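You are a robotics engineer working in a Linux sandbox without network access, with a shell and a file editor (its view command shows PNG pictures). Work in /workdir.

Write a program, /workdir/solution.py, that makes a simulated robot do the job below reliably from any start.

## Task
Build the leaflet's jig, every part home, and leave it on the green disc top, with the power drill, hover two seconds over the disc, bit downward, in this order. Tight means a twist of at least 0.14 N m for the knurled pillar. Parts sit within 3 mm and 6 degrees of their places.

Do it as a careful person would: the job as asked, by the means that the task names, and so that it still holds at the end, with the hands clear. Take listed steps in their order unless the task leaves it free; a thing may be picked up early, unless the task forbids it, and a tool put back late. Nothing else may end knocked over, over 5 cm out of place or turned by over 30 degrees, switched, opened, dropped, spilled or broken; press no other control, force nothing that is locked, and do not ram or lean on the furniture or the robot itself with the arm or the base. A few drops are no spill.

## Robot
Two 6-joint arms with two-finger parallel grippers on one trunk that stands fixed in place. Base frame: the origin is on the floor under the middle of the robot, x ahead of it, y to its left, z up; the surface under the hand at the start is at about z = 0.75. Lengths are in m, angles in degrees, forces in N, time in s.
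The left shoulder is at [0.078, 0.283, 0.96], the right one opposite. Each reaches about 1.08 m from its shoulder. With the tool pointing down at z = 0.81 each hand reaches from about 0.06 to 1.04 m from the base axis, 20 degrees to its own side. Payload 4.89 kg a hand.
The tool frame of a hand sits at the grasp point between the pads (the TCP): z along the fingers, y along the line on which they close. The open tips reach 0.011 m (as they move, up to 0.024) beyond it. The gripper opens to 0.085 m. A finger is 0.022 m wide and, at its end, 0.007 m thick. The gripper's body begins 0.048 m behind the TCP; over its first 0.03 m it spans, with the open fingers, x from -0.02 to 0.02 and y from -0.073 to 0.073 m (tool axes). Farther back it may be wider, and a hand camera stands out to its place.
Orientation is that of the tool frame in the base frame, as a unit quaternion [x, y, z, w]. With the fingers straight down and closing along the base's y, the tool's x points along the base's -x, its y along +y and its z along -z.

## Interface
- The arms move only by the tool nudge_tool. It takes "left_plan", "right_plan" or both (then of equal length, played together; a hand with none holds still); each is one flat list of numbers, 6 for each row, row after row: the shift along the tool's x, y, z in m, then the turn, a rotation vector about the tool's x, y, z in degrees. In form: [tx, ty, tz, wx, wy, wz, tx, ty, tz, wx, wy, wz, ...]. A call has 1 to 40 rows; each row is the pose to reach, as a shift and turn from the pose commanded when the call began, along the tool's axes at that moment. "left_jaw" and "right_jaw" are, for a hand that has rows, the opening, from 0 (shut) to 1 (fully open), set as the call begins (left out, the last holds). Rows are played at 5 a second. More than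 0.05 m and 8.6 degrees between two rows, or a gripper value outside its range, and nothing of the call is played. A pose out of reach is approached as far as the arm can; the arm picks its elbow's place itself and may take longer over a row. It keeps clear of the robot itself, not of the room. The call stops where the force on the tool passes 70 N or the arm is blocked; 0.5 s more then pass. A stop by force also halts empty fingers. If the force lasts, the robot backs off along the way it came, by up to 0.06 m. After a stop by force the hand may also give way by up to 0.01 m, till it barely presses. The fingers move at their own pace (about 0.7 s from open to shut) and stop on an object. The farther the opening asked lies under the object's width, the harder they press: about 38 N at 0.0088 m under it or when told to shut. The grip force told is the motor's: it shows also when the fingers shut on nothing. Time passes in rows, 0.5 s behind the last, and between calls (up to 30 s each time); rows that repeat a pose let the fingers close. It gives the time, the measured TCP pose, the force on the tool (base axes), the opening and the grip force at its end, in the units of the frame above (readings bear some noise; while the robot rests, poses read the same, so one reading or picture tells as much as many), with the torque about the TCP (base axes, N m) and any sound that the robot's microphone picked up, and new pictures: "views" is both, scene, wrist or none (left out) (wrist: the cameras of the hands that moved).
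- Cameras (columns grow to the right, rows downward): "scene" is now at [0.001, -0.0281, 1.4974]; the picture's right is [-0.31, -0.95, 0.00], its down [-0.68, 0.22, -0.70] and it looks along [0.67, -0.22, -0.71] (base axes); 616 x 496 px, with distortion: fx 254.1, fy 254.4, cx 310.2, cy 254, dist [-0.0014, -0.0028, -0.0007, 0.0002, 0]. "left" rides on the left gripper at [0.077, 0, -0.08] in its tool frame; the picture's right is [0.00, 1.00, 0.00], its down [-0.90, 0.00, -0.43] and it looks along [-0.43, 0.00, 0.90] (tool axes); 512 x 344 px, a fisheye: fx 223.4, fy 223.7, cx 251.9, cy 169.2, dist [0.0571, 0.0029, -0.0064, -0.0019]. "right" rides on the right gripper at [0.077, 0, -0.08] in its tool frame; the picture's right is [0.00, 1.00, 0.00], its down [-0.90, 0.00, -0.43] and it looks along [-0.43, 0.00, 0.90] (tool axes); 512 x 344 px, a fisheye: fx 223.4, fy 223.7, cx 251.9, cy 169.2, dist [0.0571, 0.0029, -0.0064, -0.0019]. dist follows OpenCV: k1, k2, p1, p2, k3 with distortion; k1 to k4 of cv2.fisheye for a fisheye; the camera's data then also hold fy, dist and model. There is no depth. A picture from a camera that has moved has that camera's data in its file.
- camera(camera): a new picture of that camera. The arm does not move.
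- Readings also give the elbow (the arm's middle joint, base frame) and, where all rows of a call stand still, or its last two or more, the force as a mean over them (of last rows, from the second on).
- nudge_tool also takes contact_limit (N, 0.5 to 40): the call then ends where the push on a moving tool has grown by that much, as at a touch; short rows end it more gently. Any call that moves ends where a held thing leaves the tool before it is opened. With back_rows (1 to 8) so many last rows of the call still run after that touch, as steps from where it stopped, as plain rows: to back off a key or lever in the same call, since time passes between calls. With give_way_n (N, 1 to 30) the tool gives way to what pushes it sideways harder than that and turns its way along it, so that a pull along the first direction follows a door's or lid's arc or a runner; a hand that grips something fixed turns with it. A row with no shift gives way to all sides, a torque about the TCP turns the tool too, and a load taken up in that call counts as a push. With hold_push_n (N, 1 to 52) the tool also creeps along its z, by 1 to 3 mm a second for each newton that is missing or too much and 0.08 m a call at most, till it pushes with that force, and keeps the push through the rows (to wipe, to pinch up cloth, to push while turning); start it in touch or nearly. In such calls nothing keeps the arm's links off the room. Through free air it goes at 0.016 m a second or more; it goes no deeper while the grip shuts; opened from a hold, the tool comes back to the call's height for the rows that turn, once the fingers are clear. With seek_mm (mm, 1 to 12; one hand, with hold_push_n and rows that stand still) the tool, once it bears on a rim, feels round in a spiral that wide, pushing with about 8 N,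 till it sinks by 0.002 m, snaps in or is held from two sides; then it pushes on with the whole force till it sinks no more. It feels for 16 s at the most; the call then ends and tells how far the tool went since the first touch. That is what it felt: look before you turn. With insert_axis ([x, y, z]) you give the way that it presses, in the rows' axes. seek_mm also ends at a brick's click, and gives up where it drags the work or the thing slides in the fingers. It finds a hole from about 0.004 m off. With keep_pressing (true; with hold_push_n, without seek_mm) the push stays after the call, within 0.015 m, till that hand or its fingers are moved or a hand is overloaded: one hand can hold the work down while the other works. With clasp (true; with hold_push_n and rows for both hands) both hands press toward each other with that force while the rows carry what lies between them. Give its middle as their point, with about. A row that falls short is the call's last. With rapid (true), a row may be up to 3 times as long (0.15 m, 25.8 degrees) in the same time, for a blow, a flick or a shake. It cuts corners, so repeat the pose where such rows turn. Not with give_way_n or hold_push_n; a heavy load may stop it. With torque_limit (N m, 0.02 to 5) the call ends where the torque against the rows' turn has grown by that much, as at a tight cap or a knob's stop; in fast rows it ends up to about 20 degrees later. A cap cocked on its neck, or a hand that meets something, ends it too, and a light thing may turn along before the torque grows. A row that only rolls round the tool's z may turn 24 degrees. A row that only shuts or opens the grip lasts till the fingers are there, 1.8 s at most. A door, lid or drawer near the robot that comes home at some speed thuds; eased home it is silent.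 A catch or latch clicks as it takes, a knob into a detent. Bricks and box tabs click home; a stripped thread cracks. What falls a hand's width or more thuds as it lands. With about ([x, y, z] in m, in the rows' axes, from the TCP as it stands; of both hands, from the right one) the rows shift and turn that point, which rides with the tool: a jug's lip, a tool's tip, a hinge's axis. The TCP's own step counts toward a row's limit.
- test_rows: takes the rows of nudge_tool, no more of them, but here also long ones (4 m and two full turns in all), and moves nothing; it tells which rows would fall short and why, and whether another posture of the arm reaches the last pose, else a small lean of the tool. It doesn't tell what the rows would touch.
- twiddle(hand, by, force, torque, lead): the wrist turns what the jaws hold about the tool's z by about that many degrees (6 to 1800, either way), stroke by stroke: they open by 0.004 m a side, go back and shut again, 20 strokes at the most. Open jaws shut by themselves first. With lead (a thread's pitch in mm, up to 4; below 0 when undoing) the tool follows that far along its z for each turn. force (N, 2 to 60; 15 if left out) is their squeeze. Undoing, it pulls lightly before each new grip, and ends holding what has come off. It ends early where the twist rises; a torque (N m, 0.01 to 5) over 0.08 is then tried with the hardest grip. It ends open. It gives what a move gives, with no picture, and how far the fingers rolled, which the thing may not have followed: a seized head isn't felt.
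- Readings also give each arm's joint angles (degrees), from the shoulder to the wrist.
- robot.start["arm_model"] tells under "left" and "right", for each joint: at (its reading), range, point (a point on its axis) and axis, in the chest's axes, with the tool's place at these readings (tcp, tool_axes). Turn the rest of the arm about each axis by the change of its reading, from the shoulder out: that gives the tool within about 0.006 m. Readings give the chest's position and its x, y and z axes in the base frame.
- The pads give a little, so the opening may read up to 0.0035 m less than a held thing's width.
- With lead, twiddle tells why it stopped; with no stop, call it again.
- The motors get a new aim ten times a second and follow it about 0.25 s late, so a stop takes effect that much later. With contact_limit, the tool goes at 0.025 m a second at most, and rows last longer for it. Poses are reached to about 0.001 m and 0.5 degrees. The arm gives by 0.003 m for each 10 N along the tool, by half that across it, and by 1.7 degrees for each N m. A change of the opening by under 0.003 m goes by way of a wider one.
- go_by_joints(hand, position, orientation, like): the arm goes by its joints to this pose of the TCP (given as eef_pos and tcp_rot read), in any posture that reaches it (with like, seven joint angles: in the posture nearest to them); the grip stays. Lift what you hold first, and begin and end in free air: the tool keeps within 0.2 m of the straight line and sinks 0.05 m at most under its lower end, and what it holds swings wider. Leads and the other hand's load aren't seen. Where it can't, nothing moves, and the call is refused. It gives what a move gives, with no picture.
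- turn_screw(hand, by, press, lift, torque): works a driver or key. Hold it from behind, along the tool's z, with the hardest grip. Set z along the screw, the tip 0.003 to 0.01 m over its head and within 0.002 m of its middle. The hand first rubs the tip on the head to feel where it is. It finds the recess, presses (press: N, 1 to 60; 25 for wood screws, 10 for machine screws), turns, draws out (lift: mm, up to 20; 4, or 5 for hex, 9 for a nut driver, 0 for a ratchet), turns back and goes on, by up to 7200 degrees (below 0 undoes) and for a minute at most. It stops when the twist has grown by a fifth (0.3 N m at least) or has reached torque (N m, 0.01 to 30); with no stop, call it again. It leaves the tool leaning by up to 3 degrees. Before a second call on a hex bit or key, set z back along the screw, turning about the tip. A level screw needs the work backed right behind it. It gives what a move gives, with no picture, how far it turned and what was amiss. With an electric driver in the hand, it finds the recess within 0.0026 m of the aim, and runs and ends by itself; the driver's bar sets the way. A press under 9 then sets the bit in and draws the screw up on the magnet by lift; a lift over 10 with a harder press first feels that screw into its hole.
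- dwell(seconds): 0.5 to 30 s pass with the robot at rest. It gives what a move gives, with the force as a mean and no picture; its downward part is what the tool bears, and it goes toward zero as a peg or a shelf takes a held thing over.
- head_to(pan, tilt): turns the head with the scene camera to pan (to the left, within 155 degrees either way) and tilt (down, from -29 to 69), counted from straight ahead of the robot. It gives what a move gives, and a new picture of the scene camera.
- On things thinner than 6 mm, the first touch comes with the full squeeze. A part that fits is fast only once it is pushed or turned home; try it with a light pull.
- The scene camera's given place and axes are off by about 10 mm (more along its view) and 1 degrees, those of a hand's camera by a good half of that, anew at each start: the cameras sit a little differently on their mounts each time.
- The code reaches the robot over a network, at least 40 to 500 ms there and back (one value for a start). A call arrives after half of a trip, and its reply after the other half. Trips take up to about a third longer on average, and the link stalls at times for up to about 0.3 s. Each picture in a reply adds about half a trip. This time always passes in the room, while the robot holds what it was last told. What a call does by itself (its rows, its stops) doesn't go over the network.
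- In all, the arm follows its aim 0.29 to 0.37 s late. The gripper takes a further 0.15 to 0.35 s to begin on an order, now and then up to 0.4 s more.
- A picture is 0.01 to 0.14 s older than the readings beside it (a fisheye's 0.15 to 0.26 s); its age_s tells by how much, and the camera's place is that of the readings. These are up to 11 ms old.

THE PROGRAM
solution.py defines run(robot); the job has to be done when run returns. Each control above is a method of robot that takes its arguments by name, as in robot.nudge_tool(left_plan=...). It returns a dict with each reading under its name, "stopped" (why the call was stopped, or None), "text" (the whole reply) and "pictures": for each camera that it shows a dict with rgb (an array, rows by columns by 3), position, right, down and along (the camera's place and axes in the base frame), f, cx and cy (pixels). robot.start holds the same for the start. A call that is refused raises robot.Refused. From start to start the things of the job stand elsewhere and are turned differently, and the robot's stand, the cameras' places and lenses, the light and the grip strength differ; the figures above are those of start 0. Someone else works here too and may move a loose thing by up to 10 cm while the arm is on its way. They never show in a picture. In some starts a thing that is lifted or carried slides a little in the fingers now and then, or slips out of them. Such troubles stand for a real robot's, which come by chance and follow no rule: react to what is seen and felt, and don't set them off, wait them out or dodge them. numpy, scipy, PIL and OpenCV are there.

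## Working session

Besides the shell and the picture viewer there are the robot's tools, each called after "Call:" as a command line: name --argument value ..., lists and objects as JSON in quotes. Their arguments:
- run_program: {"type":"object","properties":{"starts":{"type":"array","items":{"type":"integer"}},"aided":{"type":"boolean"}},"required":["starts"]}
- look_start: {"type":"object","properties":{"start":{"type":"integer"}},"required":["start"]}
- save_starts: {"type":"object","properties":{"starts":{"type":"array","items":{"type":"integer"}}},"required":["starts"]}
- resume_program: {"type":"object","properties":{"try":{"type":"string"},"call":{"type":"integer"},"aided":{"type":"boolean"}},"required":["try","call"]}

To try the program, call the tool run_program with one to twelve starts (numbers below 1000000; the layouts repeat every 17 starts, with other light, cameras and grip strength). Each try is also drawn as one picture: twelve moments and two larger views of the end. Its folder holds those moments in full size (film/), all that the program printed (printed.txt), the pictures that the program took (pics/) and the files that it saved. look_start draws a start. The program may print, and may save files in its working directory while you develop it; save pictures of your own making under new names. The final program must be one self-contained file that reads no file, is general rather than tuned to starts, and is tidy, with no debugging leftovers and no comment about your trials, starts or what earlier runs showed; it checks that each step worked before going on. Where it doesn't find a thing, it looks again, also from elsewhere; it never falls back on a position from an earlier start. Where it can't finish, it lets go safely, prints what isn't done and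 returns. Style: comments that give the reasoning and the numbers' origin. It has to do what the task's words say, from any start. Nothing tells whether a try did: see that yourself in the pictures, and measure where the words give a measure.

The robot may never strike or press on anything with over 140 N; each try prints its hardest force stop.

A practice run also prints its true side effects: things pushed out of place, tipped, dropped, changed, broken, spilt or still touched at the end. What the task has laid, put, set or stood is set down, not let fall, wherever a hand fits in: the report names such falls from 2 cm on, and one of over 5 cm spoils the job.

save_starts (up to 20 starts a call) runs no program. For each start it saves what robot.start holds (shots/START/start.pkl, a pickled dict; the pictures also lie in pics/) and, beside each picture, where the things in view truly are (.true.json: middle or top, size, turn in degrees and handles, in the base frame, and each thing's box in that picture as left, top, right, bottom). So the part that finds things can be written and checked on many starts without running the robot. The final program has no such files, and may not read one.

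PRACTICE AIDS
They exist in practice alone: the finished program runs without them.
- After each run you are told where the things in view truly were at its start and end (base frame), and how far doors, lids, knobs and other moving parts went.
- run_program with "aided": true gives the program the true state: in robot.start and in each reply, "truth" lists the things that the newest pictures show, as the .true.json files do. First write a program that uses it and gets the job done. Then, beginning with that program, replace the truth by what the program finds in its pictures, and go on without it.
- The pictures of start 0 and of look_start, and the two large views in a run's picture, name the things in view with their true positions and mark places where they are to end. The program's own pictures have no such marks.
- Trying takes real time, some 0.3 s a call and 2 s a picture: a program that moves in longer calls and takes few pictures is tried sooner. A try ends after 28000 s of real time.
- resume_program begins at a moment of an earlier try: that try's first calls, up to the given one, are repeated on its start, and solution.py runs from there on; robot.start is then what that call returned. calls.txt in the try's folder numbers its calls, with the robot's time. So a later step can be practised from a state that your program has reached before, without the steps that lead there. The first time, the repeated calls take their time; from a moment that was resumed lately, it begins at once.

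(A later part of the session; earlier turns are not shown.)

View /workdir/pics/m.png

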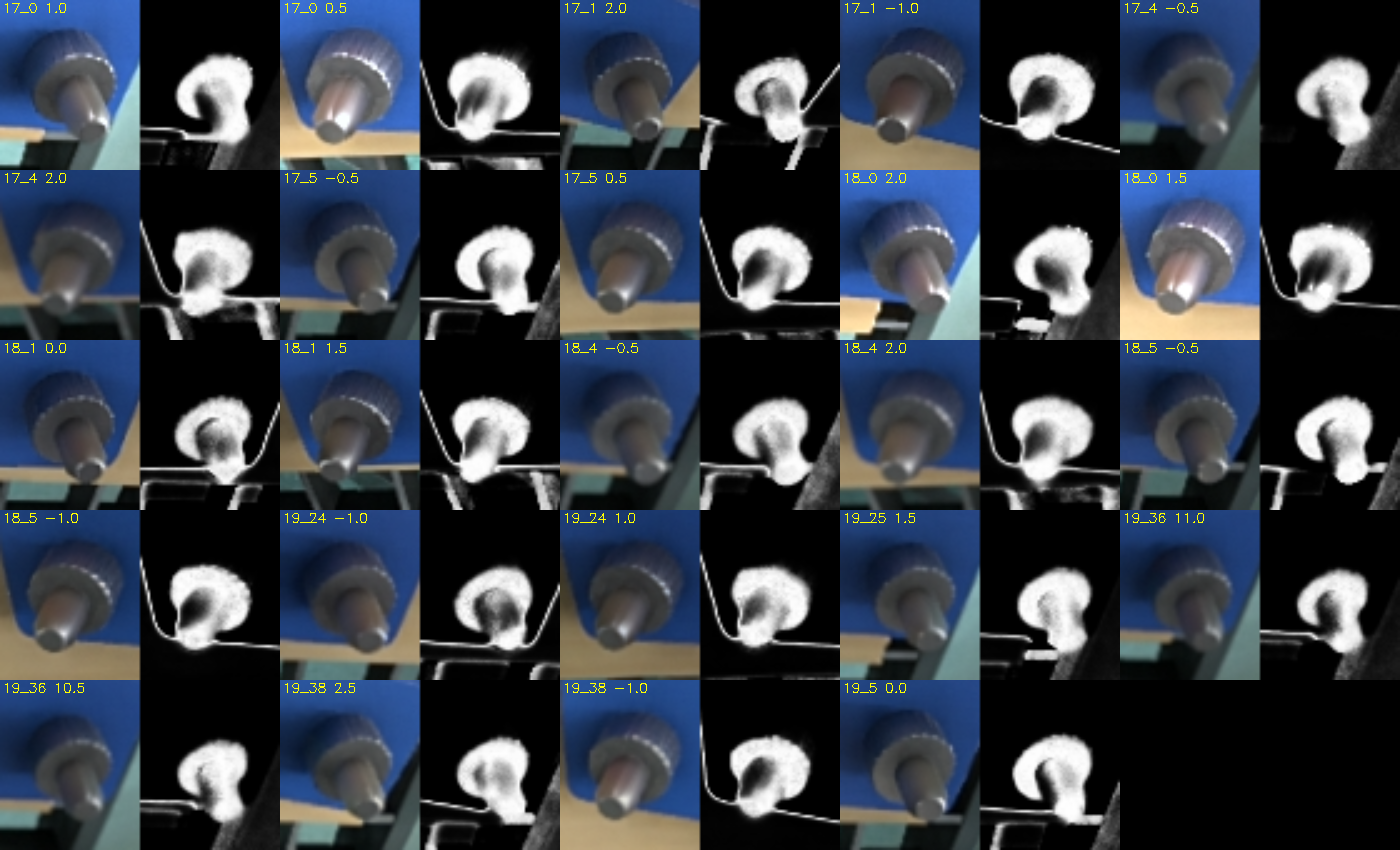

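```bash
cd /workdir; wc -l src/*.py; cat src/00_head.py src/10_view.py
```

```text
  129 src/00_head.py
  219 src/10_view.py
  231 src/20_find.py
  292 src/30_hand.py
   87 src/35_drill.py
  115 src/36_jig.py
  550 src/40_job.py
 1623 total
"""Builds the leaflet's drill jig, leaves it on the green disc and hovers the drill over the disc.

The leaflet reads "screw tight, click bushes in": (1) the blue base, (2) two knurled pillars into its
outer holes, (3) the orange bridge over their pins, (4) two brass bushes into the bridge.

The left hand builds the jig on the board, the right hand serves the disc, which lies beyond the left
arm's reach. The jig and the drill pass from one hand to the other by being set down between them.
All places come from the pictures of this run. Sizes of the things and of the gripper were measured in
calibrated hand-camera pictures. Lengths are in m, angles in degrees, forces in N.
"""
import itertools
from collections import namedtuple

import cv2
import numpy as np
from scipy import ndimage
from scipy.spatial.transform import Rotation

UP = np.array([0.0, 0.0, 1.0])
DOWN = np.array([[-1.0, 0, 0], [0, 1, 0], [0, 0, -1]])  # fingers down, camera on the robot's side

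# Heights: the table is at 0.75 by the robot's description; every set-down still feels for its support.
TABLE_Z = 0.75
BOARD_Z = TABLE_Z + 0.02
BOARD_SIZE = (0.26, 0.24)
DISC_Z = TABLE_Z + 0.247
DISC_TOP_RADIUS, DISC_RADIUS = 0.262, 0.336

# holes: (place along the plate, radius). channel: the colour channel in which the plate is bright.
Plate = namedtuple("Plate", "name length width thick holes channel")
BASE = Plate("base", 0.176, 0.054, 0.014, ((-0.062, 0.0042), (-0.022, 0.0069), (0.022, 0.0069), (0.062, 0.0042)), 2)
BRIDGE = Plate("bridge", 0.160, 0.040, 0.012, ((-0.062, 0.0064), (-0.022, 0.0081), (0.022, 0.0081), (0.062, 0.0064)), 0)

# Turned parts as stacked cylinders from the foot up: (bottom, top, radius). The second one is gripped, and the
# part's middle is that one's. tilts: from upright, at which it can lie on two of its rims or lean on something.
Turned = namedtuple("Turned", "name steps middle tilts")
PILLAR = Turned("pillar", ((0.0, 0.011, 0.004), (0.011, 0.026, 0.0125), (0.026, 0.042, 0.0056)), 0.0185, (0, 52, 90, 116))
BUSH = Turned("bush", ((0.0, 0.012, 0.0076), (0.012, 0.024, 0.012)), 0.018, (0, 40, 71, 90, 120, 150, 180))
THREAD_DEPTH = 0.006  # a pillar drops this far into the base before its thread bears
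BRIDGE_UP = 0.027  # from the base's top to the bridge's in the finished jig: knurl and bridge

# The drill in its own axes: x along the bit from the handle's middle, z up from its foot.
DRILL_MARKS = ((0.017, 0.0, 0.2317), (0.078, 0.0, 0.0357))  # orange: speed switch, battery release
DRILL_TRIGGER = np.array([0.034, 0.0, 0.152])  # orange too
DRILL_TIP = np.array([0.22, 0.0, 0.198])
DRILL_HEAD = np.array([0.026, 0.0, 0.198])  # on the bit's axis, over the centre of mass
DRILL_HANDLE = np.array([-0.004, 0.0, 0.1])  # a finger here stays 0.01 under the trigger
HEAD_WIDTH, HANDLE_DEPTH = 0.06, 0.05

# Shapes to keep clear of, as rounded boxes in the thing's own axes: (middle, half sizes, rounding).
DRILL_SHAPE = (((0.018, 0, 0.026), (0.049, 0.028, 0.016), 0.01), ((0, 0, 0.11), (0.012, 0, 0.06), 0.02),
               ((0, 0, 0.198), (0.06, 0, 0), 0.034), ((0.1, 0, 0.198), (0.03, 0, 0), 0.026),
               ((0.18, 0, 0.198), (0.04, 0, 0), 0.005))
BOARD_SHAPE = (((0, 0, -0.01), (BOARD_SIZE[1] / 2, BOARD_SIZE[0] / 2, 0.01), 0),)
PART_SHAPE = (((0, 0, 0.003), (0, 0, 0.006), 0.015),)  # about its middle
PLATE_SHAPE = {p: (((0, 0, -p.thick / 2), (p.length / 2, p.width / 2, p.thick / 2), 0),) for p in (BASE, BRIDGE)}
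JIG_SHAPE = PLATE_SHAPE[BASE] + (((0, 0, 0.02), (0.08, 0.02, 0.02), 0),)

# The gripper. Shut on these parts its tips reach 0.024 beyond the TCP.
OPENING = 0.085
TIPS = 0.024
CAMERA_AT = np.array([0.077, 0.0, -0.08])
CAMERA_ALONG = np.array([-0.43, 0.0, 0.903])

# Of a thing that stands: a plate's place is the middle of its top face, any other thing's lies at its foot.
Pose = namedtuple("Pose", "place yaw")
Lie = namedtuple("Lie", "middle axis")  # of a turned part; the axis points from its foot to its top


class Trouble(Exception):
    """A step did not work."""


def turn(axis, degrees):
    c, s, _ = heading(degrees)
    return np.array([[c, -s, 0], [s, c, 0], [0, 0, 1]] if axis == "z" else [[c, 0, s], [0, 1, 0], [-s, 0, c]])


def heading(degrees):
    return np.array([np.cos(np.radians(degrees)), np.sin(np.radians(degrees)), 0.0])


def bearing(v):
    return float(np.degrees(np.arctan2(v[1], v[0])))


def wrap(degrees, period=360.0):
    return (degrees + period / 2) % period - period / 2


def unit(v):
    return v / np.linalg.norm(v)


def tilt_of(axis):
    return float(np.degrees(np.arccos(np.clip(axis[2], -1, 1))))


def at(place, z):
    return np.array([place[0], place[1], z])


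def apart(a, b):
    """Level distance."""
    return float(np.hypot(a[0] - b[0], a[1] - b[1]))


def tool(yaw=0.0, lean=0.0):
    """Tool axes: fingers down, leant by `lean` toward the heading `yaw`, the camera on the side behind."""
    return turn("z", yaw) @ turn("y", -lean) @ DOWN


def within(pose, point):
    """A point given in a thing's own axes."""
    return pose.place + turn("z", pose.yaw) @ point


def raised(goal, height):
    return goal[0] + UP * height, goal[1]


def backed(goal, distance):
    """The tool pose drawn back along the fingers."""
    return goal[0] - goal[1][:, 2] * distance, goal[1]


def finger_reach(width):
    """How far the tips reach beyond the TCP: they move on an arc."""
    return TIPS + 0.001 - 0.014 * (width / OPENING) ** 2
# ---------------------------------------------------------------- pictures

class View:
    """A picture with its camera.

    `mount` corrects the told camera pose (a shift and a turn in its own axes), `balance` its colour cast.
    """

    def __init__(self, picture, mount=np.zeros(6), balance=np.ones(3), width=OPENING):
        self.raw, self.balance, self.width = picture["rgb"].astype(np.float32), balance, width
        u, _, v = np.linalg.svd(np.array([picture["right"], picture["down"], picture["along"]], float).T)
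        self.told = np.array(picture["position"], float), u @ v
        self.focal = np.array([picture["f"], picture.get("fy", picture["f"])])
        self.middle = np.array([picture["cx"], picture["cy"]])
        self.fisheye = picture.get("model") == "fisheye"
        self.dist = picture["dist"]
        self._free = None
        self.correct(mount)

    def correct(self, mount):
        place, axes = self.told
        self.place = place + axes @ mount[:3]
        self.axes = axes @ Rotation.from_rotvec(mount[3:6]).as_matrix()
        return self

    def _bend(self, angle):
        k, a2 = self.dist, angle * angle
        return 1 + a2 * (k[0] + a2 * (k[1] + a2 * (k[2] + a2 * k[3])))

    def _pixels(self, local):
        off = np.hypot(local[..., 0], local[..., 1]) + 1e-12
        if self.fisheye:
            angle = np.minimum(np.arctan2(off, local[..., 2]), 1.6)
            scale = angle * self._bend(angle) / off
        else:  # the scene camera's distortion is about a pixel, and it serves only for the first rough look
            scale = 1 / np.maximum(local[..., 2], 1e-3)
        return local[..., :2] * scale[..., None] * self.focal + self.middle

    def project(self, points):
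        return self._pixels((np.asarray(points) - self.place) @ self.axes)

    def ray(self, pixel):
        xy = (np.asarray(pixel, float) - self.middle) / self.focal
        off = np.linalg.norm(xy) + 1e-12
        angle = np.arctan(off)
        if self.fisheye:
            for _ in range(8):
                angle = off / self._bend(angle)
        return self.axes @ np.append(xy / off * np.sin(angle), np.cos(angle))

    def free(self):
        """Mask of the pixels that show the room, not the own fingers or the lens's dark rim."""
        if self._free is None:
            mask = np.ones(self.raw.shape[:2], np.uint8)
            if self.fisheye:
                mask[:] = 0
                cv2.circle(mask, tuple(int(v) for v in self.middle), int(1.12 * self.focal[0]), 1, -1)
                tip, half = finger_reach(self.width) + 0.001, self.width / 2
                boxes = [((-0.02, 0.02), (-0.075, 0.075), (-0.09, -0.046))]
                for side in (-1, 1):
                    boxes.append(((-0.012, 0.012), (side * (half - 0.001), side * (half + 0.015)), (-0.03, tip)))
                    boxes.append(((-0.02, 0.02), (side * (half - 0.004), side * (half + 0.034)), (-0.06, tip - 0.036)))
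                axes = np.array([[0, 1, 0], np.cross(CAMERA_ALONG, [0, 1, 0]), CAMERA_ALONG]).T
                shift = (self.place - self.told[0]) @ self.told[1]
                for box in boxes:
                    corners = self._pixels((np.array(list(itertools.product(*box))) - CAMERA_AT) @ axes - shift)
                    cv2.fillConvexPoly(mask, cv2.convexHull(corners.astype(np.int32)), 0)
            self._free = mask
        return self._free

    def sample(self, points=None, pixels=None):
        """Colours at an array (rows, columns) of points or pixels, and whether each is in sight."""
        pixels = (self.project(points) if pixels is None else pixels).astype(np.float32)
        colour = cv2.remap(self.raw, pixels[..., 0], pixels[..., 1], cv2.INTER_LINEAR) * self.balance
        return colour, cv2.remap(self.free(), pixels[..., 0], pixels[..., 1], cv2.INTER_NEAREST) > 0


def level_grid(middle, half, z, step):
    """Points of a level rectangle: x down the rows, y along the columns."""
    xs, ys = (middle[i] + np.arange(-half[i], half[i] + step / 2, step) for i in (0, 1))
    x, y = np.meshgrid(xs, ys, indexing="ij")
    return np.stack([x, y, np.full_like(x, z)], -1)


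def is_colour(name, rgb):
    """Ratios of the channels, so that brightness drops out; the limits leave room for a colour cast."""
    r, g, b = (rgb[..., i].astype(np.float32) + 4 for i in range(3))
    if name == "base":
        return (b > 1.3 * g) & (b > 1.7 * r) & (b > 45)
    if name == "bridge":  # the drill's switches have this orange too
        return (r > 1.5 * g) & (r > 2.1 * b) & (r > 60)
    if name == "bush":
        return (g > 1.9 * b) & (r > 1.9 * b) & (r < 1.55 * g) & (r > 0.85 * g) & (g > 30)
    return (r > 1.1 * b) & (r < 1.5 * g) & (g > 1.08 * b) & (g < 1.9 * b) & (r > 60)  # the board's wood


def rectangles(views, colour, grid, speck=1):
    """Patches of a colour as rectangles in the grid's plane: (middle, yaw of the long side, length, width).

    What is thinner than `speck` steps of the grid is left out.
    """
    mask = np.any([is_colour(colour, rgb) & seen for rgb, seen in (v.sample(grid) for v in views)], 0).astype(np.uint8)
    mask = cv2.morphologyEx(mask, cv2.MORPH_OPEN, np.ones((speck, speck), np.uint8))
    step = grid[1, 0, 0] - grid[0, 0, 0]
    found = []
    for outline in cv2.findContours(mask, cv2.RETR_EXTERNAL, cv2.CHAIN_APPROX_SIMPLE)[0]:
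        corners = cv2.boxPoints(cv2.minAreaRect(outline))[:, ::-1] * step + grid[0, 0, :2]
        short, long = sorted((corners[1] - corners[0], corners[2] - corners[1]), key=np.linalg.norm)
        found.append((at(corners.mean(0), grid[0, 0, 2]), bearing(long),
                      np.linalg.norm(long) + step, np.linalg.norm(short) + step))
    return found


# ---------------------------------------------------------------- the two plates

def spot_plate(view, plate, top, near=(0.7, 0.1), half=(0.4, 0.55)):
    """The patch whose size fits the plate best, or None. Its side faces widen it by up to its thickness."""
    best, least = None, 1.0
    for middle, yaw, length, width in rectangles([view], plate.name, level_grid(near, half, top - plate.thick / 3, 0.002)):
        miss = max(abs(length - plate.length - 0.004) / 0.03, abs(width - plate.width - 0.006) / 0.022)
        if miss < least:
            best, least = Pose(at(middle, top), yaw), miss
    return best


def plate_outline(plate):
    """Points on the top face's edges and holes, their normals out of the material, and which lie on holes."""
    rows = []
    for side in (-1, 1):  # the last 0.01 of each side is rounded
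        rows += [(u, side * plate.width / 2, 0, side, 0) for u in np.linspace(-1, 1, 31) * (plate.length / 2 - 0.01)]
        rows += [(side * plate.length / 2, v, side, 0, 0) for v in np.linspace(-1, 1, 13) * (plate.width / 2 - 0.009)]
    for u, radius in plate.holes:
        rows += [(u + radius * c, radius * s, -c, -s, 1) for c, s, _ in map(heading, range(0, 360, 20))]
    rows = np.array(rows)
    flat = np.zeros((len(rows), 1))
    return np.hstack([rows[:, :2], flat]), np.hstack([rows[:, 2:4], flat]), rows[:, 4] > 0


def plate_edges(view, plate, pose, reach):
    """Seeks the outline up to `reach` pixels from where it should be.

    Returns the found points in the plate's frame, their pixels, their pixel normals, and which lie on holes.
    """
    local, normals, on_hole = plate_outline(plate)
    axes = turn("z", pose.yaw)
    normals = normals @ axes.T
    # Where a side face shows, the plate's colour ends at that face's lower edge.
    facing = ((view.place - pose.place - local @ axes.T) * normals).sum(1) > 0
    local[facing & ~on_hole, 2] = -plate.thick
    points = local @ axes.T + pose.place
    pixels = view.project(points)
    across = (view.project(points + 1e-4 * np.cross(UP, normals)) - pixels) @ np.array([[0, -1], [1, 0]])
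    across *= np.sign(((view.project(points + 1e-4 * normals) - pixels) * across).sum(1))[:, None]
    across /= np.linalg.norm(across, axis=1, keepdims=True) + 1e-12
    steps = np.arange(-reach - 2, reach + 2.01, 0.25)
    rgb, seen = view.sample(pixels=pixels[:, None] + across[:, None] * steps[:, None])
    # A hole is dark in the plate's bright channel. At the outline the plate's colour ends, whatever lies behind.
    own = rgb[..., plate.channel]
    signal = np.where(on_hole[:, None], -own, (rgb.sum(-1) - own) / 2 - 0.8 * own)
    slope = ndimage.gaussian_filter1d(signal, 2.5, axis=1, order=1) * 4
    rows = np.arange(len(local))
    peak = slope[:, 8:-8].argmax(1) + 8
    before, top, after = (slope[rows, peak + i] for i in (-1, 0, 1))
    offset = steps[peak] + 0.125 * (before - after) / np.minimum(before - 2 * top + after, -1e-6)
    good = (top > 4) & (abs(offset) < reach - 0.3) & seen.all(1) & is_colour(plate.name, rgb[rows, peak - 8])
    return local[good], (pixels + across * offset[:, None])[good], across[good], on_hole[good]


def fit_plates(views, poses, mount=None, known=False):
    """Fits the plates' poses ({plate: pose}) to their edges in all views, and with `mount` the camera's too.

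    Heights stay as given, and with `known` the whole poses do. Returns the poses, the mount and the share of
    the outlines that was found within half a pixel.
    """
    plates, count = list(poses), 3 * len(poses)
    start = np.concatenate([np.append(poses[p].place[:2], poses[p].yaw) for p in plates] + [[0.0]]
                           + ([] if mount is None else [mount]))
    # The unknown after the poses: blur and glare let the bright board grow into the plates by part of a pixel.
    doubt = np.array(([1e-5, 1e-5, 1e-3] if known else [0.02, 0.02, 20]) * len(plates) + [0.3]
                     + [0.003] * (len(start) - count - 1))
    x = start.copy()

    def pose_of(x, i):
        return Pose(at(x[3 * i:], poses[plates[i]].place[2]), x[3 * i + 2])

    def misses(x):
        if mount is not None:
            for view in views:
                view.correct(x[count + 1:])
        out = []
        for view, i, (local, pixels, across, on_hole) in edges:
            place, yaw = pose_of(x, i)
            out.append(((view.project(local @ turn("z", yaw).T + place) - pixels) * across).sum(1) + x[count] * ~on_hole)
        return np.concatenate(out)

    for reach in (6, 3, 2) if mount is None else (8, 5, 3, 2):
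        edges = [(view, i, plate_edges(view, p, pose_of(x, i), reach)) for view in views for i, p in enumerate(plates)]
        for _ in range(4):  # Gauss-Newton; Cauchy weights drop the edges that belong to something else
            now = misses(x)
            weight = 1 / np.hypot(1, now / max(0.3, reach / 5))
            jacobian = np.stack([(misses(x + d) - now) / 1e-6 for d in np.eye(len(x)) * 1e-6], 1)
            x = x - np.linalg.lstsq(np.vstack([jacobian * weight[:, None], np.diag(1 / doubt)]),
                                    np.append(now * weight, (x - start) / doubt), rcond=None)[0]
    share = (abs(misses(x)) < 0.5).sum() / (len(edges) * len(plate_outline(BASE)[0]))
    return {p: pose_of(x, i) for i, p in enumerate(plates)}, x[count + 1:], share


def match_plate(view, plate, guess, floor, least=0.25):
    """The plate's pose in a picture, where it was thought to be or elsewhere, or None. floor(place) is a height.

    Slid by the pitch of its holes a plate still fits in part, so those places are tried as well.
    """
    starts = [Pose(within(guess, (slide, 0, 0)), guess.yaw) for slide in (0, 0.042, -0.042)]
    for height in (TABLE_Z, BOARD_Z, DISC_Z):
        spot = spot_plate(view, plate, guess.place[2] - floor(guess.place) + height, guess.place, (0.25, 0.25))
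        starts += [spot] if spot and floor(spot.place) == height else []
    poses, _, share = max((fit_plates([view], {plate: start}) for start in starts), key=lambda fit: fit[2])
    place, yaw = poses[plate]
    return Pose(place, guess.yaw + wrap(yaw - guess.yaw, 180)) if share > least else None
```

```bash
cd /workdir; cat src/20_find.py
```

```text
# ---------------------------------------------------------------- board, disc and drill

def spot_board(views, near):
    """The wooden board's pose, or None. It is nearly square, so its yaw counts within a quarter turn."""
    grid = level_grid(near, (0.3, 0.3), BOARD_Z, 0.002)
    for middle, yaw, length, width in rectangles(views, "wood", grid, 5):  # the grate's bars glint in its colour
        if abs(length - BOARD_SIZE[0]) < 0.02 and abs(width - BOARD_SIZE[1]) < 0.025:
            return Pose(middle, wrap(yaw, 90))
    return None


def on_board(board, place, margin=0.0):
    local = (at(place, BOARD_Z) - board.place) @ turn("z", board.yaw)
    return abs(local[0]) < BOARD_SIZE[1] / 2 - margin and abs(local[1]) < BOARD_SIZE[0] / 2 - margin


def white_balance(view, board):
    """Channel gains that give the board the colour which it has under a neutral cast."""
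    rgb, seen = view.sample(level_grid(board.place, (0.1, 0.1), BOARD_Z, 0.004))
    wood = np.median(rgb[seen & is_colour("wood", rgb)] / view.balance, axis=0)
    return np.array([1.14, 1.0, 0.76]) * wood[1] / wood


def spot_disc(views):
    """The middle of the disc's top face and the share of its rim that shows there.

    The face is bluer than the green shoulder round it, by 0.05 in the logarithm of blue over green.
    """
    step = 0.004
    grid = level_grid((0.75, -0.3), (0.65, 0.75), DISC_Z, step)
    votes = np.zeros(grid.shape[:2])
    angles = range(0, 360, 4)
    for view in views:
        rgb, seen = view.sample(grid)
        rgb = ndimage.gaussian_filter(rgb, (1, 1, 0))
        seen = ndimage.binary_erosion(seen & (rgb[..., 1] > 60), iterations=3)
        slope = np.stack(np.gradient(np.log((rgb[..., 2] + 4) / (rgb[..., 1] + 4))), -1) * seen[..., None]
        size = np.linalg.norm(slope, axis=-1) + 1e-9
        for out in (heading(a)[:2] for a in angles):
            rim = np.minimum(size / 0.01, 1) * (slope @ out < -0.9 * size)
            votes += ndimage.shift(rim, np.round(-out * DISC_TOP_RADIUS / step), order=0)
    best = np.unravel_index(ndimage.gaussian_filter(votes, 1).argmax(), votes.shape)
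    return grid[best], votes[best] / len(angles) / len(views)


def orange_marks(view):
    """The orange patches of a picture: (ray, solid angle)."""
    mask = is_colour("bridge", view.raw * view.balance) & (view.free() > 0)
    _, _, stats, middles = cv2.connectedComponentsWithStats(mask.astype(np.uint8))
    return [(view.ray(m), s[cv2.CC_STAT_AREA] / view.focal[0] ** 2) for s, m in zip(stats[1:], middles[1:])]


def shows_mark(view, point):
    """Whether a switch of the drill shows within 0.008 of a point; the fingers pass it with 0.012 to spare."""
    line = point - view.place
    return any(np.linalg.norm(np.cross(ray, line)) < 0.008 and size * (line @ line) > 30e-6 for ray, size in orange_marks(view))


def spot_drill(views, floor):
    """The standing drill's pose (foot under its handle, heading of its bit) from its orange marks, or None.

    The leaflet and the bridge show orange too, so both marks must be at their heights in two pictures.
    """
    rays = [(view.place, *mark) for view in views for mark in orange_marks(view)]
    marks = []
    for _, _, height in DRILL_MARKS:
        points = []
        for place, ray, size in rays:
            way = (floor + height - place[2]) / min(ray[2], -1e-6)
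            if 0.05 < way < 0.7 and 80e-6 < size * way ** 2 < 900e-6:  # the marks show 150 to 750 square mm
                points.append(place + way * ray)
        groups = [[q for q in points if apart(p, q) < 0.008] for p in points]
        marks.append([(np.median(g, axis=0), len(g)) for g in groups if len(g) > 1])
    spacing = DRILL_MARKS[1][0] - DRILL_MARKS[0][0]
    pairs = [(m + n, switch, release) for (switch, m), (release, n) in itertools.product(*marks)
             if abs(apart(switch, release) - spacing) < 0.008]
    if not pairs:
        return None
    _, switch, release = max(pairs, key=lambda pair: pair[0])
    yaw = bearing(release - switch)
    return Pose(at(switch - heading(yaw) * DRILL_MARKS[0][0], floor), yaw)


# ---------------------------------------------------------------- pillars and bushes

CUBE = np.array(list(itertools.product(range(-2, 3), repeat=3)))
SCREEN = np.array([p for p in itertools.product(np.arange(-0.0275, 0.028, 0.0025), repeat=2) if np.hypot(*p) < 0.028])


def likeness(part, rgb):
    """0 to 1. Steel is the one neutral colour here: the floor under the grate is teal, the board warm."""
    if part.name == "bush":
        return is_colour("bush", rgb).astype(float)
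    r, g, b = (rgb[..., i] + 4 for i in range(3))
    return np.exp(-(np.log(r / b) / 0.2) ** 2 - (np.log(g * g / r / b) / 0.2) ** 2) * np.clip(g / 20 - 1.3, 0, 1)


def spot_parts(views, part, middle, half, known):
    """Places where a part may be, the likeliest first: round patches of its colour with none round them.

    `known` are balls round other things; what shows there belongs to them.
    """
    step = 0.0015
    grid = level_grid(middle, half, TABLE_Z + 0.027, step)
    radius = np.hypot(*np.mgrid[-16:17, -16:17]) * step
    inside, ring = radius < 0.011, (radius > 0.018) & (radius < 0.024)
    total, count = 0, 0.3  # what only one picture shows counts for less
    for view in views:
        rgb, seen = view.sample(grid)
        rays, lines = view.place - grid, view.place - known[:, :3]
        rays /= np.linalg.norm(rays, axis=-1, keepdims=True)
        # Seen from more than 40 degrees aside, the grate's bars look like steel.
        seen = ndimage.minimum_filter(seen, 21) & (rays[..., 2] > 0.75)
        seen &= np.all(rays @ lines.T < np.sqrt((lines ** 2).sum(1) - (known[:, 3] + 0.01) ** 2), -1)
        score = cv2.filter2D(likeness(part, rgb), -1, inside / inside.sum() - 1.5 * ring / ring.sum())
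        total, count = total + ndimage.maximum_filter(score, 11) * seen, count + seen  # its height is not yet known
    score = ndimage.gaussian_filter(total / count, 2)
    peaks = np.argwhere((score == ndimage.maximum_filter(score, 21)) & (score > 0.15))
    return [grid[i, j] for i, j in sorted(peaks, key=lambda p: -score[p[0], p[1]])]


def pierced(part, axis, points, toward, ways):
    """Whether a line from each point (counted from the part's middle) runs through the part."""
    spots = points[:, None] + ways[:, None] * toward
    along = spots @ axis
    off = (spots ** 2).sum(-1) - along ** 2
    return np.any([(abs(along + part.middle - (low + high) / 2) < (high - low) / 2) & (off < (0.97 * radius) ** 2)
                   for low, high, radius in part.steps], (0, 2))


def part_edges(part, axis, toward):
    """Points and tangents of the rims and flanks that show from a direction."""
    side = unit(np.cross(axis, toward) + 1e-6)
    front = np.cross(side, axis)
    rows = []
    for low, high, radius in part.steps:
        angles = np.linspace(0, 2 * np.pi, round(radius * 2400), endpoint=False)[:, None]
        out, round_ = np.cos(angles) * side + np.sin(angles) * front, np.cos(angles) * front - np.sin(angles) * side
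        rows += [np.hstack([axis * (h - part.middle) + radius * out, round_]) for h in (low, high)]
        heights = np.arange(low + 0.001, high, 0.002 / max(axis @ np.cross(toward, side), 0.05))
        rows += [[*(axis * (h - part.middle) + r * side), *axis] for h in heights for r in (-radius, radius)]
    rows = np.vstack(rows)
    rows = rows[~pierced(part, axis, rows[:, :3], toward, np.arange(0.001, 0.03, 0.002))]
    return rows[:, :3], rows[:, 3:]


class PartSight:
    """Scores a pose of a part in one picture: contrast along its edges, times its colour within over that round it."""

    def __init__(self, view, part):
        self.view, self.part = view, part
        rgb = view.raw * view.balance
        seen = view.free().astype(np.float32)
        slopes = np.gradient(np.log(ndimage.gaussian_filter(rgb, (0.6, 0.6, 0)) + 15), axis=(1, 0))
        self.slopes = [(slope * seen[..., None]).astype(np.float32) for slope in slopes]
        self.colour = np.dstack([likeness(part, rgb) * seen, seen]).astype(np.float32)

    def scores(self, lie, shifts):
        view, (middle, axis) = self.view, lie
        toward = unit(view.place - middle)
        moves = view.project(middle + shifts) - view.project(middle)

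        def read(image, pixels):
            return cv2.remap(image, (pixels[:, None] + moves).astype(np.float32), None, cv2.INTER_LINEAR)

        points, tangents = part_edges(self.part, axis, toward)
        pixels = view.project(middle + points)
        along = view.project(middle + points + 1e-4 * tangents) - pixels
        along = (along / np.linalg.norm(along, axis=1, keepdims=True)).astype(np.float32)[..., None, None]
        slope = read(self.slopes[0], pixels) * along[:, 1] - read(self.slopes[1], pixels) * along[:, 0]
        edges = np.tanh(np.sqrt(np.einsum("ijk,ijk->ij", slope, slope)) / 0.25).mean(0)
        side = unit(np.cross(axis, toward) + 1e-6)
        screen = SCREEN @ np.array([side, np.cross(side, toward)])
        covered = pierced(self.part, axis, screen, toward, np.arange(-0.02, 0.021, 0.002))
        colour = read(self.colour, view.project(middle + screen))
        inside, outside = colour[covered].mean(0), colour[~covered].mean(0)
        return edges * np.maximum(inside[:, 0] / (inside[:, 1] + 0.05) - outside[:, 0] / (outside[:, 1] + 0.05), 0)


def extent(part, axis, way=-UP):
    """How far the part reaches from its middle in a direction; downward, if none is given."""
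    return max(radius * np.linalg.norm(np.cross(axis, way)) + (h - part.middle) * (axis @ way)
               for low, high, radius in part.steps for h in (low, high))


def resting(part, near, floors):
    """The ways in which a part may stand or lie on one of the heights `floors`, or stand in a hole there."""
    axes = [turn("z", yaw) @ turn("y", tilt) @ UP for tilt in part.tilts for yaw in range(0, 360, 24 if tilt % 180 else 360)]
    sunk = [floor - part.steps[0][1] for floor in floors if floor > TABLE_Z]
    sunk += [floor - THREAD_DEPTH for floor in floors if floor > BOARD_Z and part is PILLAR]
    return ([Lie(at(near, floor + extent(part, axis)), axis) for floor in floors for axis in axes]
            + [Lie(at(near, foot + part.middle), UP) for foot in sunk])


def fit_part(views, part, lies, reach):
    """Fits a part, beginning with each of `lies` shifted by up to `reach`. Returns its lie and each view's score."""
    sights = [PartSight(view, part) for view in views]

    def ranked(lies, shifts):
        found = []
        for lie in lies:
            scores = np.mean([sight.scores(lie, shifts) for sight in sights], 0)
            found.append((scores.max(), Lie(lie.middle + shifts[scores.argmax()], lie.axis)))
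        return sorted(found, key=lambda pair: -pair[0])

    def refined(lie):
        standing = abs(lie.axis[2]) > 0.999
        for swing, step in ((0.2, 0.001), (0.1, 0.0007), (0.1, 0.0005), (0.05, 0.0003)):
            side = unit(np.cross(lie.axis, UP) + 1e-6)
            swings = [(0, 0)] if standing else itertools.product((-swing, 0, swing), repeat=2)
            axes = [unit(lie.axis + a * side + b * np.cross(side, lie.axis)) for a, b in swings]
            score, lie = ranked([Lie(lie.middle, axis) for axis in axes], CUBE * step)[0]
        return score * (1.1 if standing else 1), lie  # two more unknowns fit any picture a little better

    rough = [lie for _, lie in ranked(lies, level_grid((0, 0), (reach, reach), 0, 0.0015).reshape(-1, 3))]
    _, lie = max(map(refined, rough[:3] + [lie for lie in rough[3:] if lie.axis[2] > 0.999]), key=lambda pair: pair[0])
    scores = [sight.scores(lie, np.zeros((1, 3)))[0] for sight in sights]
    if lie.axis[2] > 0.999:  # the pictures give the height within 0.003; what it stands on gives it better
        heights = [other.middle[2] for other in lies if other.axis[2] > 0.999]
        lie = Lie(at(lie.middle, min(heights, key=lambda z: abs(z - lie.middle[2]))), UP)
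    return lie, scores


def height_over_seat(view, part, hole):
    """From a slanting picture: how far a part stands over its seat in a hole, or None if the hole is empty."""
    heights = np.arange(-0.003, part.steps[0][1] + 0.002, 0.0005)
    seated = Lie(hole + UP * (part.middle - part.steps[0][1]), UP)
    scores = PartSight(view, part._replace(steps=part.steps[1:])).scores(seated, heights[:, None] * UP)
    return heights[scores.argmax()] if scores.max() > 0.08 else None
```

```bash
cd /workdir; cat src/30_hand.py
```

```text
# ---------------------------------------------------------------- the room and the arms

class Room:
    """The things found so far, for the arms to keep clear of: the robot's own moves don't heed the room."""

    def __init__(self):
        self.disc = None
        self.things = {}  # name: (pose, shape)

    def gap(self, balls, skip=()):
        """The least distance of balls (rows of x, y, z, radius) from all things but those named."""
        points = balls[:, :3]
        gaps = [points[:, 2] - (0 if "table" in skip else TABLE_Z)]
        if self.disc is not None and "disc" not in skip:
            out, over = np.linalg.norm(points[:, :2] - self.disc[:2], axis=1), points[:, 2] - DISC_Z
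            shoulder = 0.6 * (out - DISC_TOP_RADIUS) + 0.8 * over - 0.015
            gaps.append(np.max([out - DISC_RADIUS, over, shoulder], 0))
        for name, (pose, shape) in self.things.items():
            local = (points - pose.place) @ turn("z", pose.yaw)
            for middle, half, rounding in () if name in skip else shape:
                over = abs(local - middle) - half
                gaps.append(np.linalg.norm(np.maximum(over, 0), axis=1) + np.minimum(over.max(1), 0) - rounding)
        return float((np.min(gaps, 0) - balls[:, 3]).min())


def balls_of(pose, shape):
    return np.array([(*within(pose, np.add(middle, np.multiply(half, corner))), rounding)
                     for middle, half, rounding in shape
                     for corner in itertools.product(*[(-1, 0, 1) if h else (0,) for h in half])])


def moved(balls, place, axes):
    return np.hstack([balls[:, :3] @ axes.T + place, balls[:, 3:]])


def held(balls, place, axes):
    """Balls in the axes of the tool that holds them."""
    return np.hstack([(balls[:, :3] - place) @ axes, balls[:, 3:]])


def gripper_balls(width, slack):
    """The fingertips' balls are smaller by `slack`: they may come that much nearer to things than the rest."""
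    tip = finger_reach(width)
    balls = [(0, 0, -0.1, 0.037), (0.082, 0, -0.095, 0.024), (0.05, 0, -0.1, 0.018), (-0.038, 0, -0.098, 0.02)]
    for side in (-1, 1):
        balls += [(x, side * (width / 2 + 0.004), tip - back, 0.004 - slack)
                  for x in (-0.007, 0.007) for back in (0.004, 0.018)]
        balls += [(0, side * (width / 2 + 0.008), tip - 0.036, 0.015), (0, side * (width / 2 + 0.014), -0.045, 0.02),
                  (0, side * 0.05, -0.068, 0.023), (0, side * 0.018, -0.068, 0.023)]
    return np.array(balls)


class Arm:
    """Reach and clearance of one arm. A goal is a tool pose, (place, axes).

    From the robot's arm model: upper arm 0.425 and forearm 0.392 long, a step of 0.134 inward, a neck of 0.1,
    and 0.242 from the wrist's middle to the TCP. The arm keeps its elbow up, as it starts.
    """

    def __init__(self, start, side, room):
        self.side, self.room = side, room
        self.root = np.add(start["arm_model"][side]["point"][0], start["chest position"])
        self.outward = np.sign(self.root[1])
        self.load = np.zeros((0, 4))  # what the hand carries, as balls in the tool's axes

    def handy(self, yaw):
        """Of the two yaws at which the fingers close along the same line, the one that turns the wrist less."""
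        return wrap(yaw + 20 * self.outward, 180) - 20 * self.outward

    def posture(self, place, axes):
        """The last joint's angle, and balls that cover the links, or None where the arm can't work."""
        wrist = place - 0.242 * axes[:, 2]
        span = max(apart(wrist, self.root), 0.2)
        out = heading(bearing(wrist - self.root) + self.outward * np.degrees(np.arcsin(0.134 / span)))
        left = np.array([-out[1], out[0], 0])
        neck = np.cross(axes[:, 2], left)
        square = np.linalg.norm(neck)  # near zero, two wrist joints line up
        neck /= square + 1e-9
        roll = np.degrees(np.arctan2(neck @ axes[:, 1], -neck @ axes[:, 0]))
        knuckle = wrist - 0.1 * neck
        end = knuckle + self.outward * 0.134 * left
        reach = np.linalg.norm(end - self.root)
        if span < 0.25 or square < 0.35 or abs(roll) > 172 or not 0.2 < reach < 0.808:
            return roll, None
        along = (end - self.root) / reach
        part = (0.425 ** 2 - 0.392 ** 2 + reach ** 2) / (2 * reach)
        elbow = self.root + along * part + np.cross(along, left) * np.sqrt(0.425 ** 2 - part ** 2)
        links = ((elbow, end, 10, 0.045), (end + self.outward * 0.02 * left, knuckle, 5, 0.045),
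                 (knuckle - 0.025 * neck, wrist, 4, 0.045), (wrist - 0.025 * axes[:, 2], place - 0.13 * axes[:, 2], 5, 0.043))
        return roll, np.vstack([np.linspace((*a, r), (*b, r), n) for a, b, n, r in links])

    def route(self, goals, step=0.045, swing=8.0):
        """Rows from the first goal through the others, within the robot's limits of 0.05 m and 8.6 degrees."""
        rows = []
        for (p, a), (q, b) in zip(goals, goals[1:]):
            # The shortest turn may cross the last joint's end stop: then that joint's share is laid out apart.
            first, last = self.posture(p, a)[0], self.posture(q, b)[0]
            if abs(last - first) < 120:
                first = last = 0.0
            a = a @ turn("z", -first)
            rotation = Rotation.from_matrix(a.T @ b @ turn("z", -last)).as_rotvec()
            angle = np.degrees(np.linalg.norm(rotation)) + abs(last - first)
            n = int(max(np.linalg.norm(q - p) / step, angle / swing)) + 1
            rows += [(p + (q - p) * t, a @ Rotation.from_rotvec(rotation * t).as_matrix() @ turn("z", first + (last - first) * t))
                     for t in np.arange(1, n + 1) / n]
        return rows

    def gap(self, goals, width, skip=(), load=None, slack=0.0):
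        """The least clearance on the way through the goals; -1 out of reach. The gripper may touch `skip`."""
        gripper = np.vstack([gripper_balls(width, slack), self.load if load is None else load])
        rolls = [self.posture(*goal)[0] for goal in goals]
        if load is not None and np.any(abs(np.diff(rolls)) >= 120):  # the wrist would unwind and tip the load
            return -1.0
        least, before = 1.0, None
        for place, axes in goals[:1] + self.route(goals, 0.025, 12.0):
            roll, links = self.posture(place, axes)
            if links is None or before is not None and abs(roll - before) > 90:
                return -1.0
            least = min(least, self.room.gap(links), self.room.gap(moved(gripper, place, axes), skip))
            before = roll
        return least


# opening: before the grip. entry: the thing's pose and shape. miss: from the planned grip to the TCP, in the tool's axes.
Hold = namedtuple("Hold", "grip opening width weight entry miss")


class Hand(Arm):
    """Moves, grips and looks."""

    def __init__(self, robot, side, room):
        super().__init__(robot.start, side, room)
        self.robot = robot
        self.mount, self.balance = np.zeros(6), np.ones(3)
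        self.heard = ""
        self.thing = None  # the name of what it holds
        self.hold = None
        self.trail = []  # the goals that it has passed with that thing
        self.lost = None  # (name, place) of what last fell out of the fingers
        self.read(robot.start)

    def read(self, reply):
        self.reply = reply
        self.place = np.array(reply[self.side + "_eef_pos"])
        self.axes = Rotation.from_quat(reply[self.side + "_tcp_rot"]).as_matrix()
        self.aim = self.now  # the commanded pose, from which the robot counts its rows
        self.width = reply[self.side + "_width"]
        self.force = np.array(reply.get(self.side + "_mean force", reply[self.side + "_wrist_force"]))
        self.twist = np.dot(reply[self.side + "_ft_torque"], self.axes[:, 2])
        self.heard += "".join(line for line in reply["text"].split("\n") if line.startswith("heard"))

    @property
    def now(self):
        return self.place, self.axes

    def play(self, rows, opening=None, **options):
        """Plays rows of shifts and turns in the tool's axes. Returns why the call stopped, or None."""
        options[self.side + "_plan"] = [float(v) for row in rows for v in row]
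        if opening is not None:
            options[self.side + "_jaw"] = float(np.clip(opening / OPENING, 0, 1))
        place, axes = self.aim
        place, axes = place + axes @ rows[-1][:3], axes @ Rotation.from_rotvec(rows[-1][3:], degrees=True).as_matrix()
        try:
            self.read(self.robot.nudge_tool(**options))
        except self.robot.Refused as why:
            raise Trouble(f"a move was refused: {why}") from None
        # Each move ends with a fresh error of about 0.001, so the measured place only slowly corrects the aim.
        if not self.reply["stopped"] and "hold_push_n" not in options and np.linalg.norm(place - self.place) < 0.01:
            self.aim = place + (self.place - place) * 0.25, axes
        return self.reply["stopped"]

    def go(self, *goals, step=0.045, swing=8.0, opening=None, **options):
        """Straight lines through the goals. Only a move that was meant to touch may be stopped."""
        left = goals
        while left:
            start, start_axes = self.aim
            rows = self.route([self.aim, *left], step, swing)
            count = min(39, int(160 / swing)) if len(rows) > 20 else 20  # a call turns by less than a half turn
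            rows, left = rows[:count] + rows[-1:] * (len(rows) <= count), rows[count:]
            stopped = self.play([(*(place - start) @ start_axes,
                                  *Rotation.from_matrix(start_axes.T @ axes).as_rotvec(degrees=True))
                                 for place, axes in rows], opening, **options)
            if self.thing and not options:
                self.trail += rows[:np.argmin([np.linalg.norm(p - self.place) for p, _ in rows])] if stopped else rows
            self.check()
            if stopped and not options:
                raise Trouble(f"the {self.side} hand was stopped: {stopped}")
            if stopped:
                return stopped
        return None

    def way_to(self, goal, width, skip=()):
        """Goals of a clear way there, or None: straight, else slantwise up, over the things or round them."""
        ends = min(self.gap([self.now], width, skip), self.gap([goal], width, skip)) - 0.002
        back = heading(bearing(self.root - goal[0]))
        ways = [[goal]] + [[(at(self.place + (goal[0] - self.place) * t, goal[0][2]), goal[1]), goal] for t in (0.5, 0.35, 0.2)]
        ways += [[(at(place + back * away, max(place[2], z)), axes) for place, axes in (self.now, goal)] + [goal]
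                 for z in (0.86, 0.89, 0.92, 0.96, 1.04, 1.12) for away in (0.0, 0.08, 0.16)]
        return next((way for need in (0.02, 0.008) for way in ways
                     if self.gap([self.now] + way, width, skip) > np.clip(ends, -0.01, need)), None)

    def travel(self, goal, opening=None, skip=(), **pace):
        way = self.way_to(goal, max(self.width, opening or 0), skip)
        if way is None:
            raise Trouble(f"the {self.side} hand has no clear way")
        self.go(*way, opening=opening, **pace)

    def feel(self, shift, limit):
        """Moves till it pushes with `limit`; rows of 0.003 end that gently. Tells whether it touched."""
        return self.go((self.aim[0] + shift, self.aim[1]), step=0.003, swing=4.0, contact_limit=limit) is not None

    def rest(self, opening=None, rows=3, **options):
        return self.play(np.zeros((rows, 6)), opening, **options)

    def holds(self, width, doubt=0.0055):
        """The pads give by up to 0.0035, and a thing may sit a little askew."""
        return abs(self.width - width) < doubt and self.reply[self.side + "_grasp_force"] > 8

    def grasp(self, grip, thing, width, weight, doubt=0.0055, shut=0.0):
        """Feels its way to the grip from just before it, and shuts the fingers toward the opening `shut`."""
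        if self.feel(grip[0] - self.aim[0], 6) and (grip[0] - self.place) @ grip[1][:, 2] > 0.004:
            raise Trouble(f"the fingers met something on the way to the {thing}")
        opening = self.width
        self.rest(shut)
        if not self.holds(width, doubt):
            self.rest(opening)
            raise Trouble(f"the fingers missed the {thing}")
        miss = (self.place - grip[0]) @ self.axes * (1, 0, 1)  # along y the fingers centre the thing
        self.hold = Hold(grip, opening, self.width, weight, self.room.things.pop(thing), miss)
        self.thing, self.load, self.trail = thing, held(balls_of(*self.hold.entry), *self.now), []

    def placing(self, goal):
        """The goal that brings the held thing to where the planned grip would have it."""
        return goal[0] + goal[1] @ self.hold.miss, goal[1]

    def check(self):
        thing = self.thing
        if thing is None or self.holds(self.hold.width):
            return
        self.rest()  # the fingers may still be on their way
        if self.width > 0.004 and self.holds(self.width):
            self.hold = self.hold._replace(width=self.width)
            raise Trouble(f"the {thing} shifted in the fingers")
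        self.lost = thing, self.place
        self.let_go(self.hold.opening)
        raise Trouble(f"the {thing} slipped out of the fingers")

    def let_go(self, opening):
        self.thing, self.load = None, self.load[:0]
        self.rest(opening)

    def set_down(self, goal):
        """Lowers the thing till its support bears its weight, and lets go. It may have slid down by 0.015."""
        goal = self.placing(goal)
        self.go(raised(goal, 0.015), step=0.015, swing=4.0)
        if not self.feel(goal[0] - UP * 0.012 - self.aim[0], self.hold.weight):
            raise Trouble(f"nothing bears the {self.thing}")
        self.let_go(self.hold.opening)

    def put_back(self):
        """Retraces the way that the held thing came, and sets it down where it was taken."""
        thing, trail = self.thing, self.trail
        self.go(*(goal for goal in trail[::-1] if goal[0][2] > self.hold.grip[0][2] + 0.015), step=0.05, swing=8.5)
        self.set_down(self.hold.grip)
        self.room.things[thing] = self.hold.entry

    def withdraw(self):
        """Frees the hand and draws it back into free air."""
        if self.thing:
            self.put_back()
        for _ in range(3):
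            if self.gap([self.now], self.width) < 0.015:
                self.go(backed(self.now, 0.04), step=0.02)

    def look(self):
        reply = self.robot.camera(camera=self.side)
        return View(reply["pictures"][self.side], self.mount, self.balance, self.width)

    def look_at(self, target, distances, yaws, leans=(0, 15, 30), sides=(0.0,), sight=10):
        """A picture from the first clear pose that has the target `sight` degrees off the fingers' direction.

        The picture's middle lies at 25 degrees; beyond it the fingers begin to hide things.
        """
        for distance, lean, side, yaw in itertools.product(distances, leans, sides, yaws):
            axes = tool(yaw, lean)
            goal = target + axes @ ((0, side, 0) - CAMERA_AT - distance * turn("y", -sight) @ UP), axes
            if self.gap([goal], self.width) > 0.02 and self.way_to(goal, self.width):
                self.travel(goal)
                return self.look()
        return None
```

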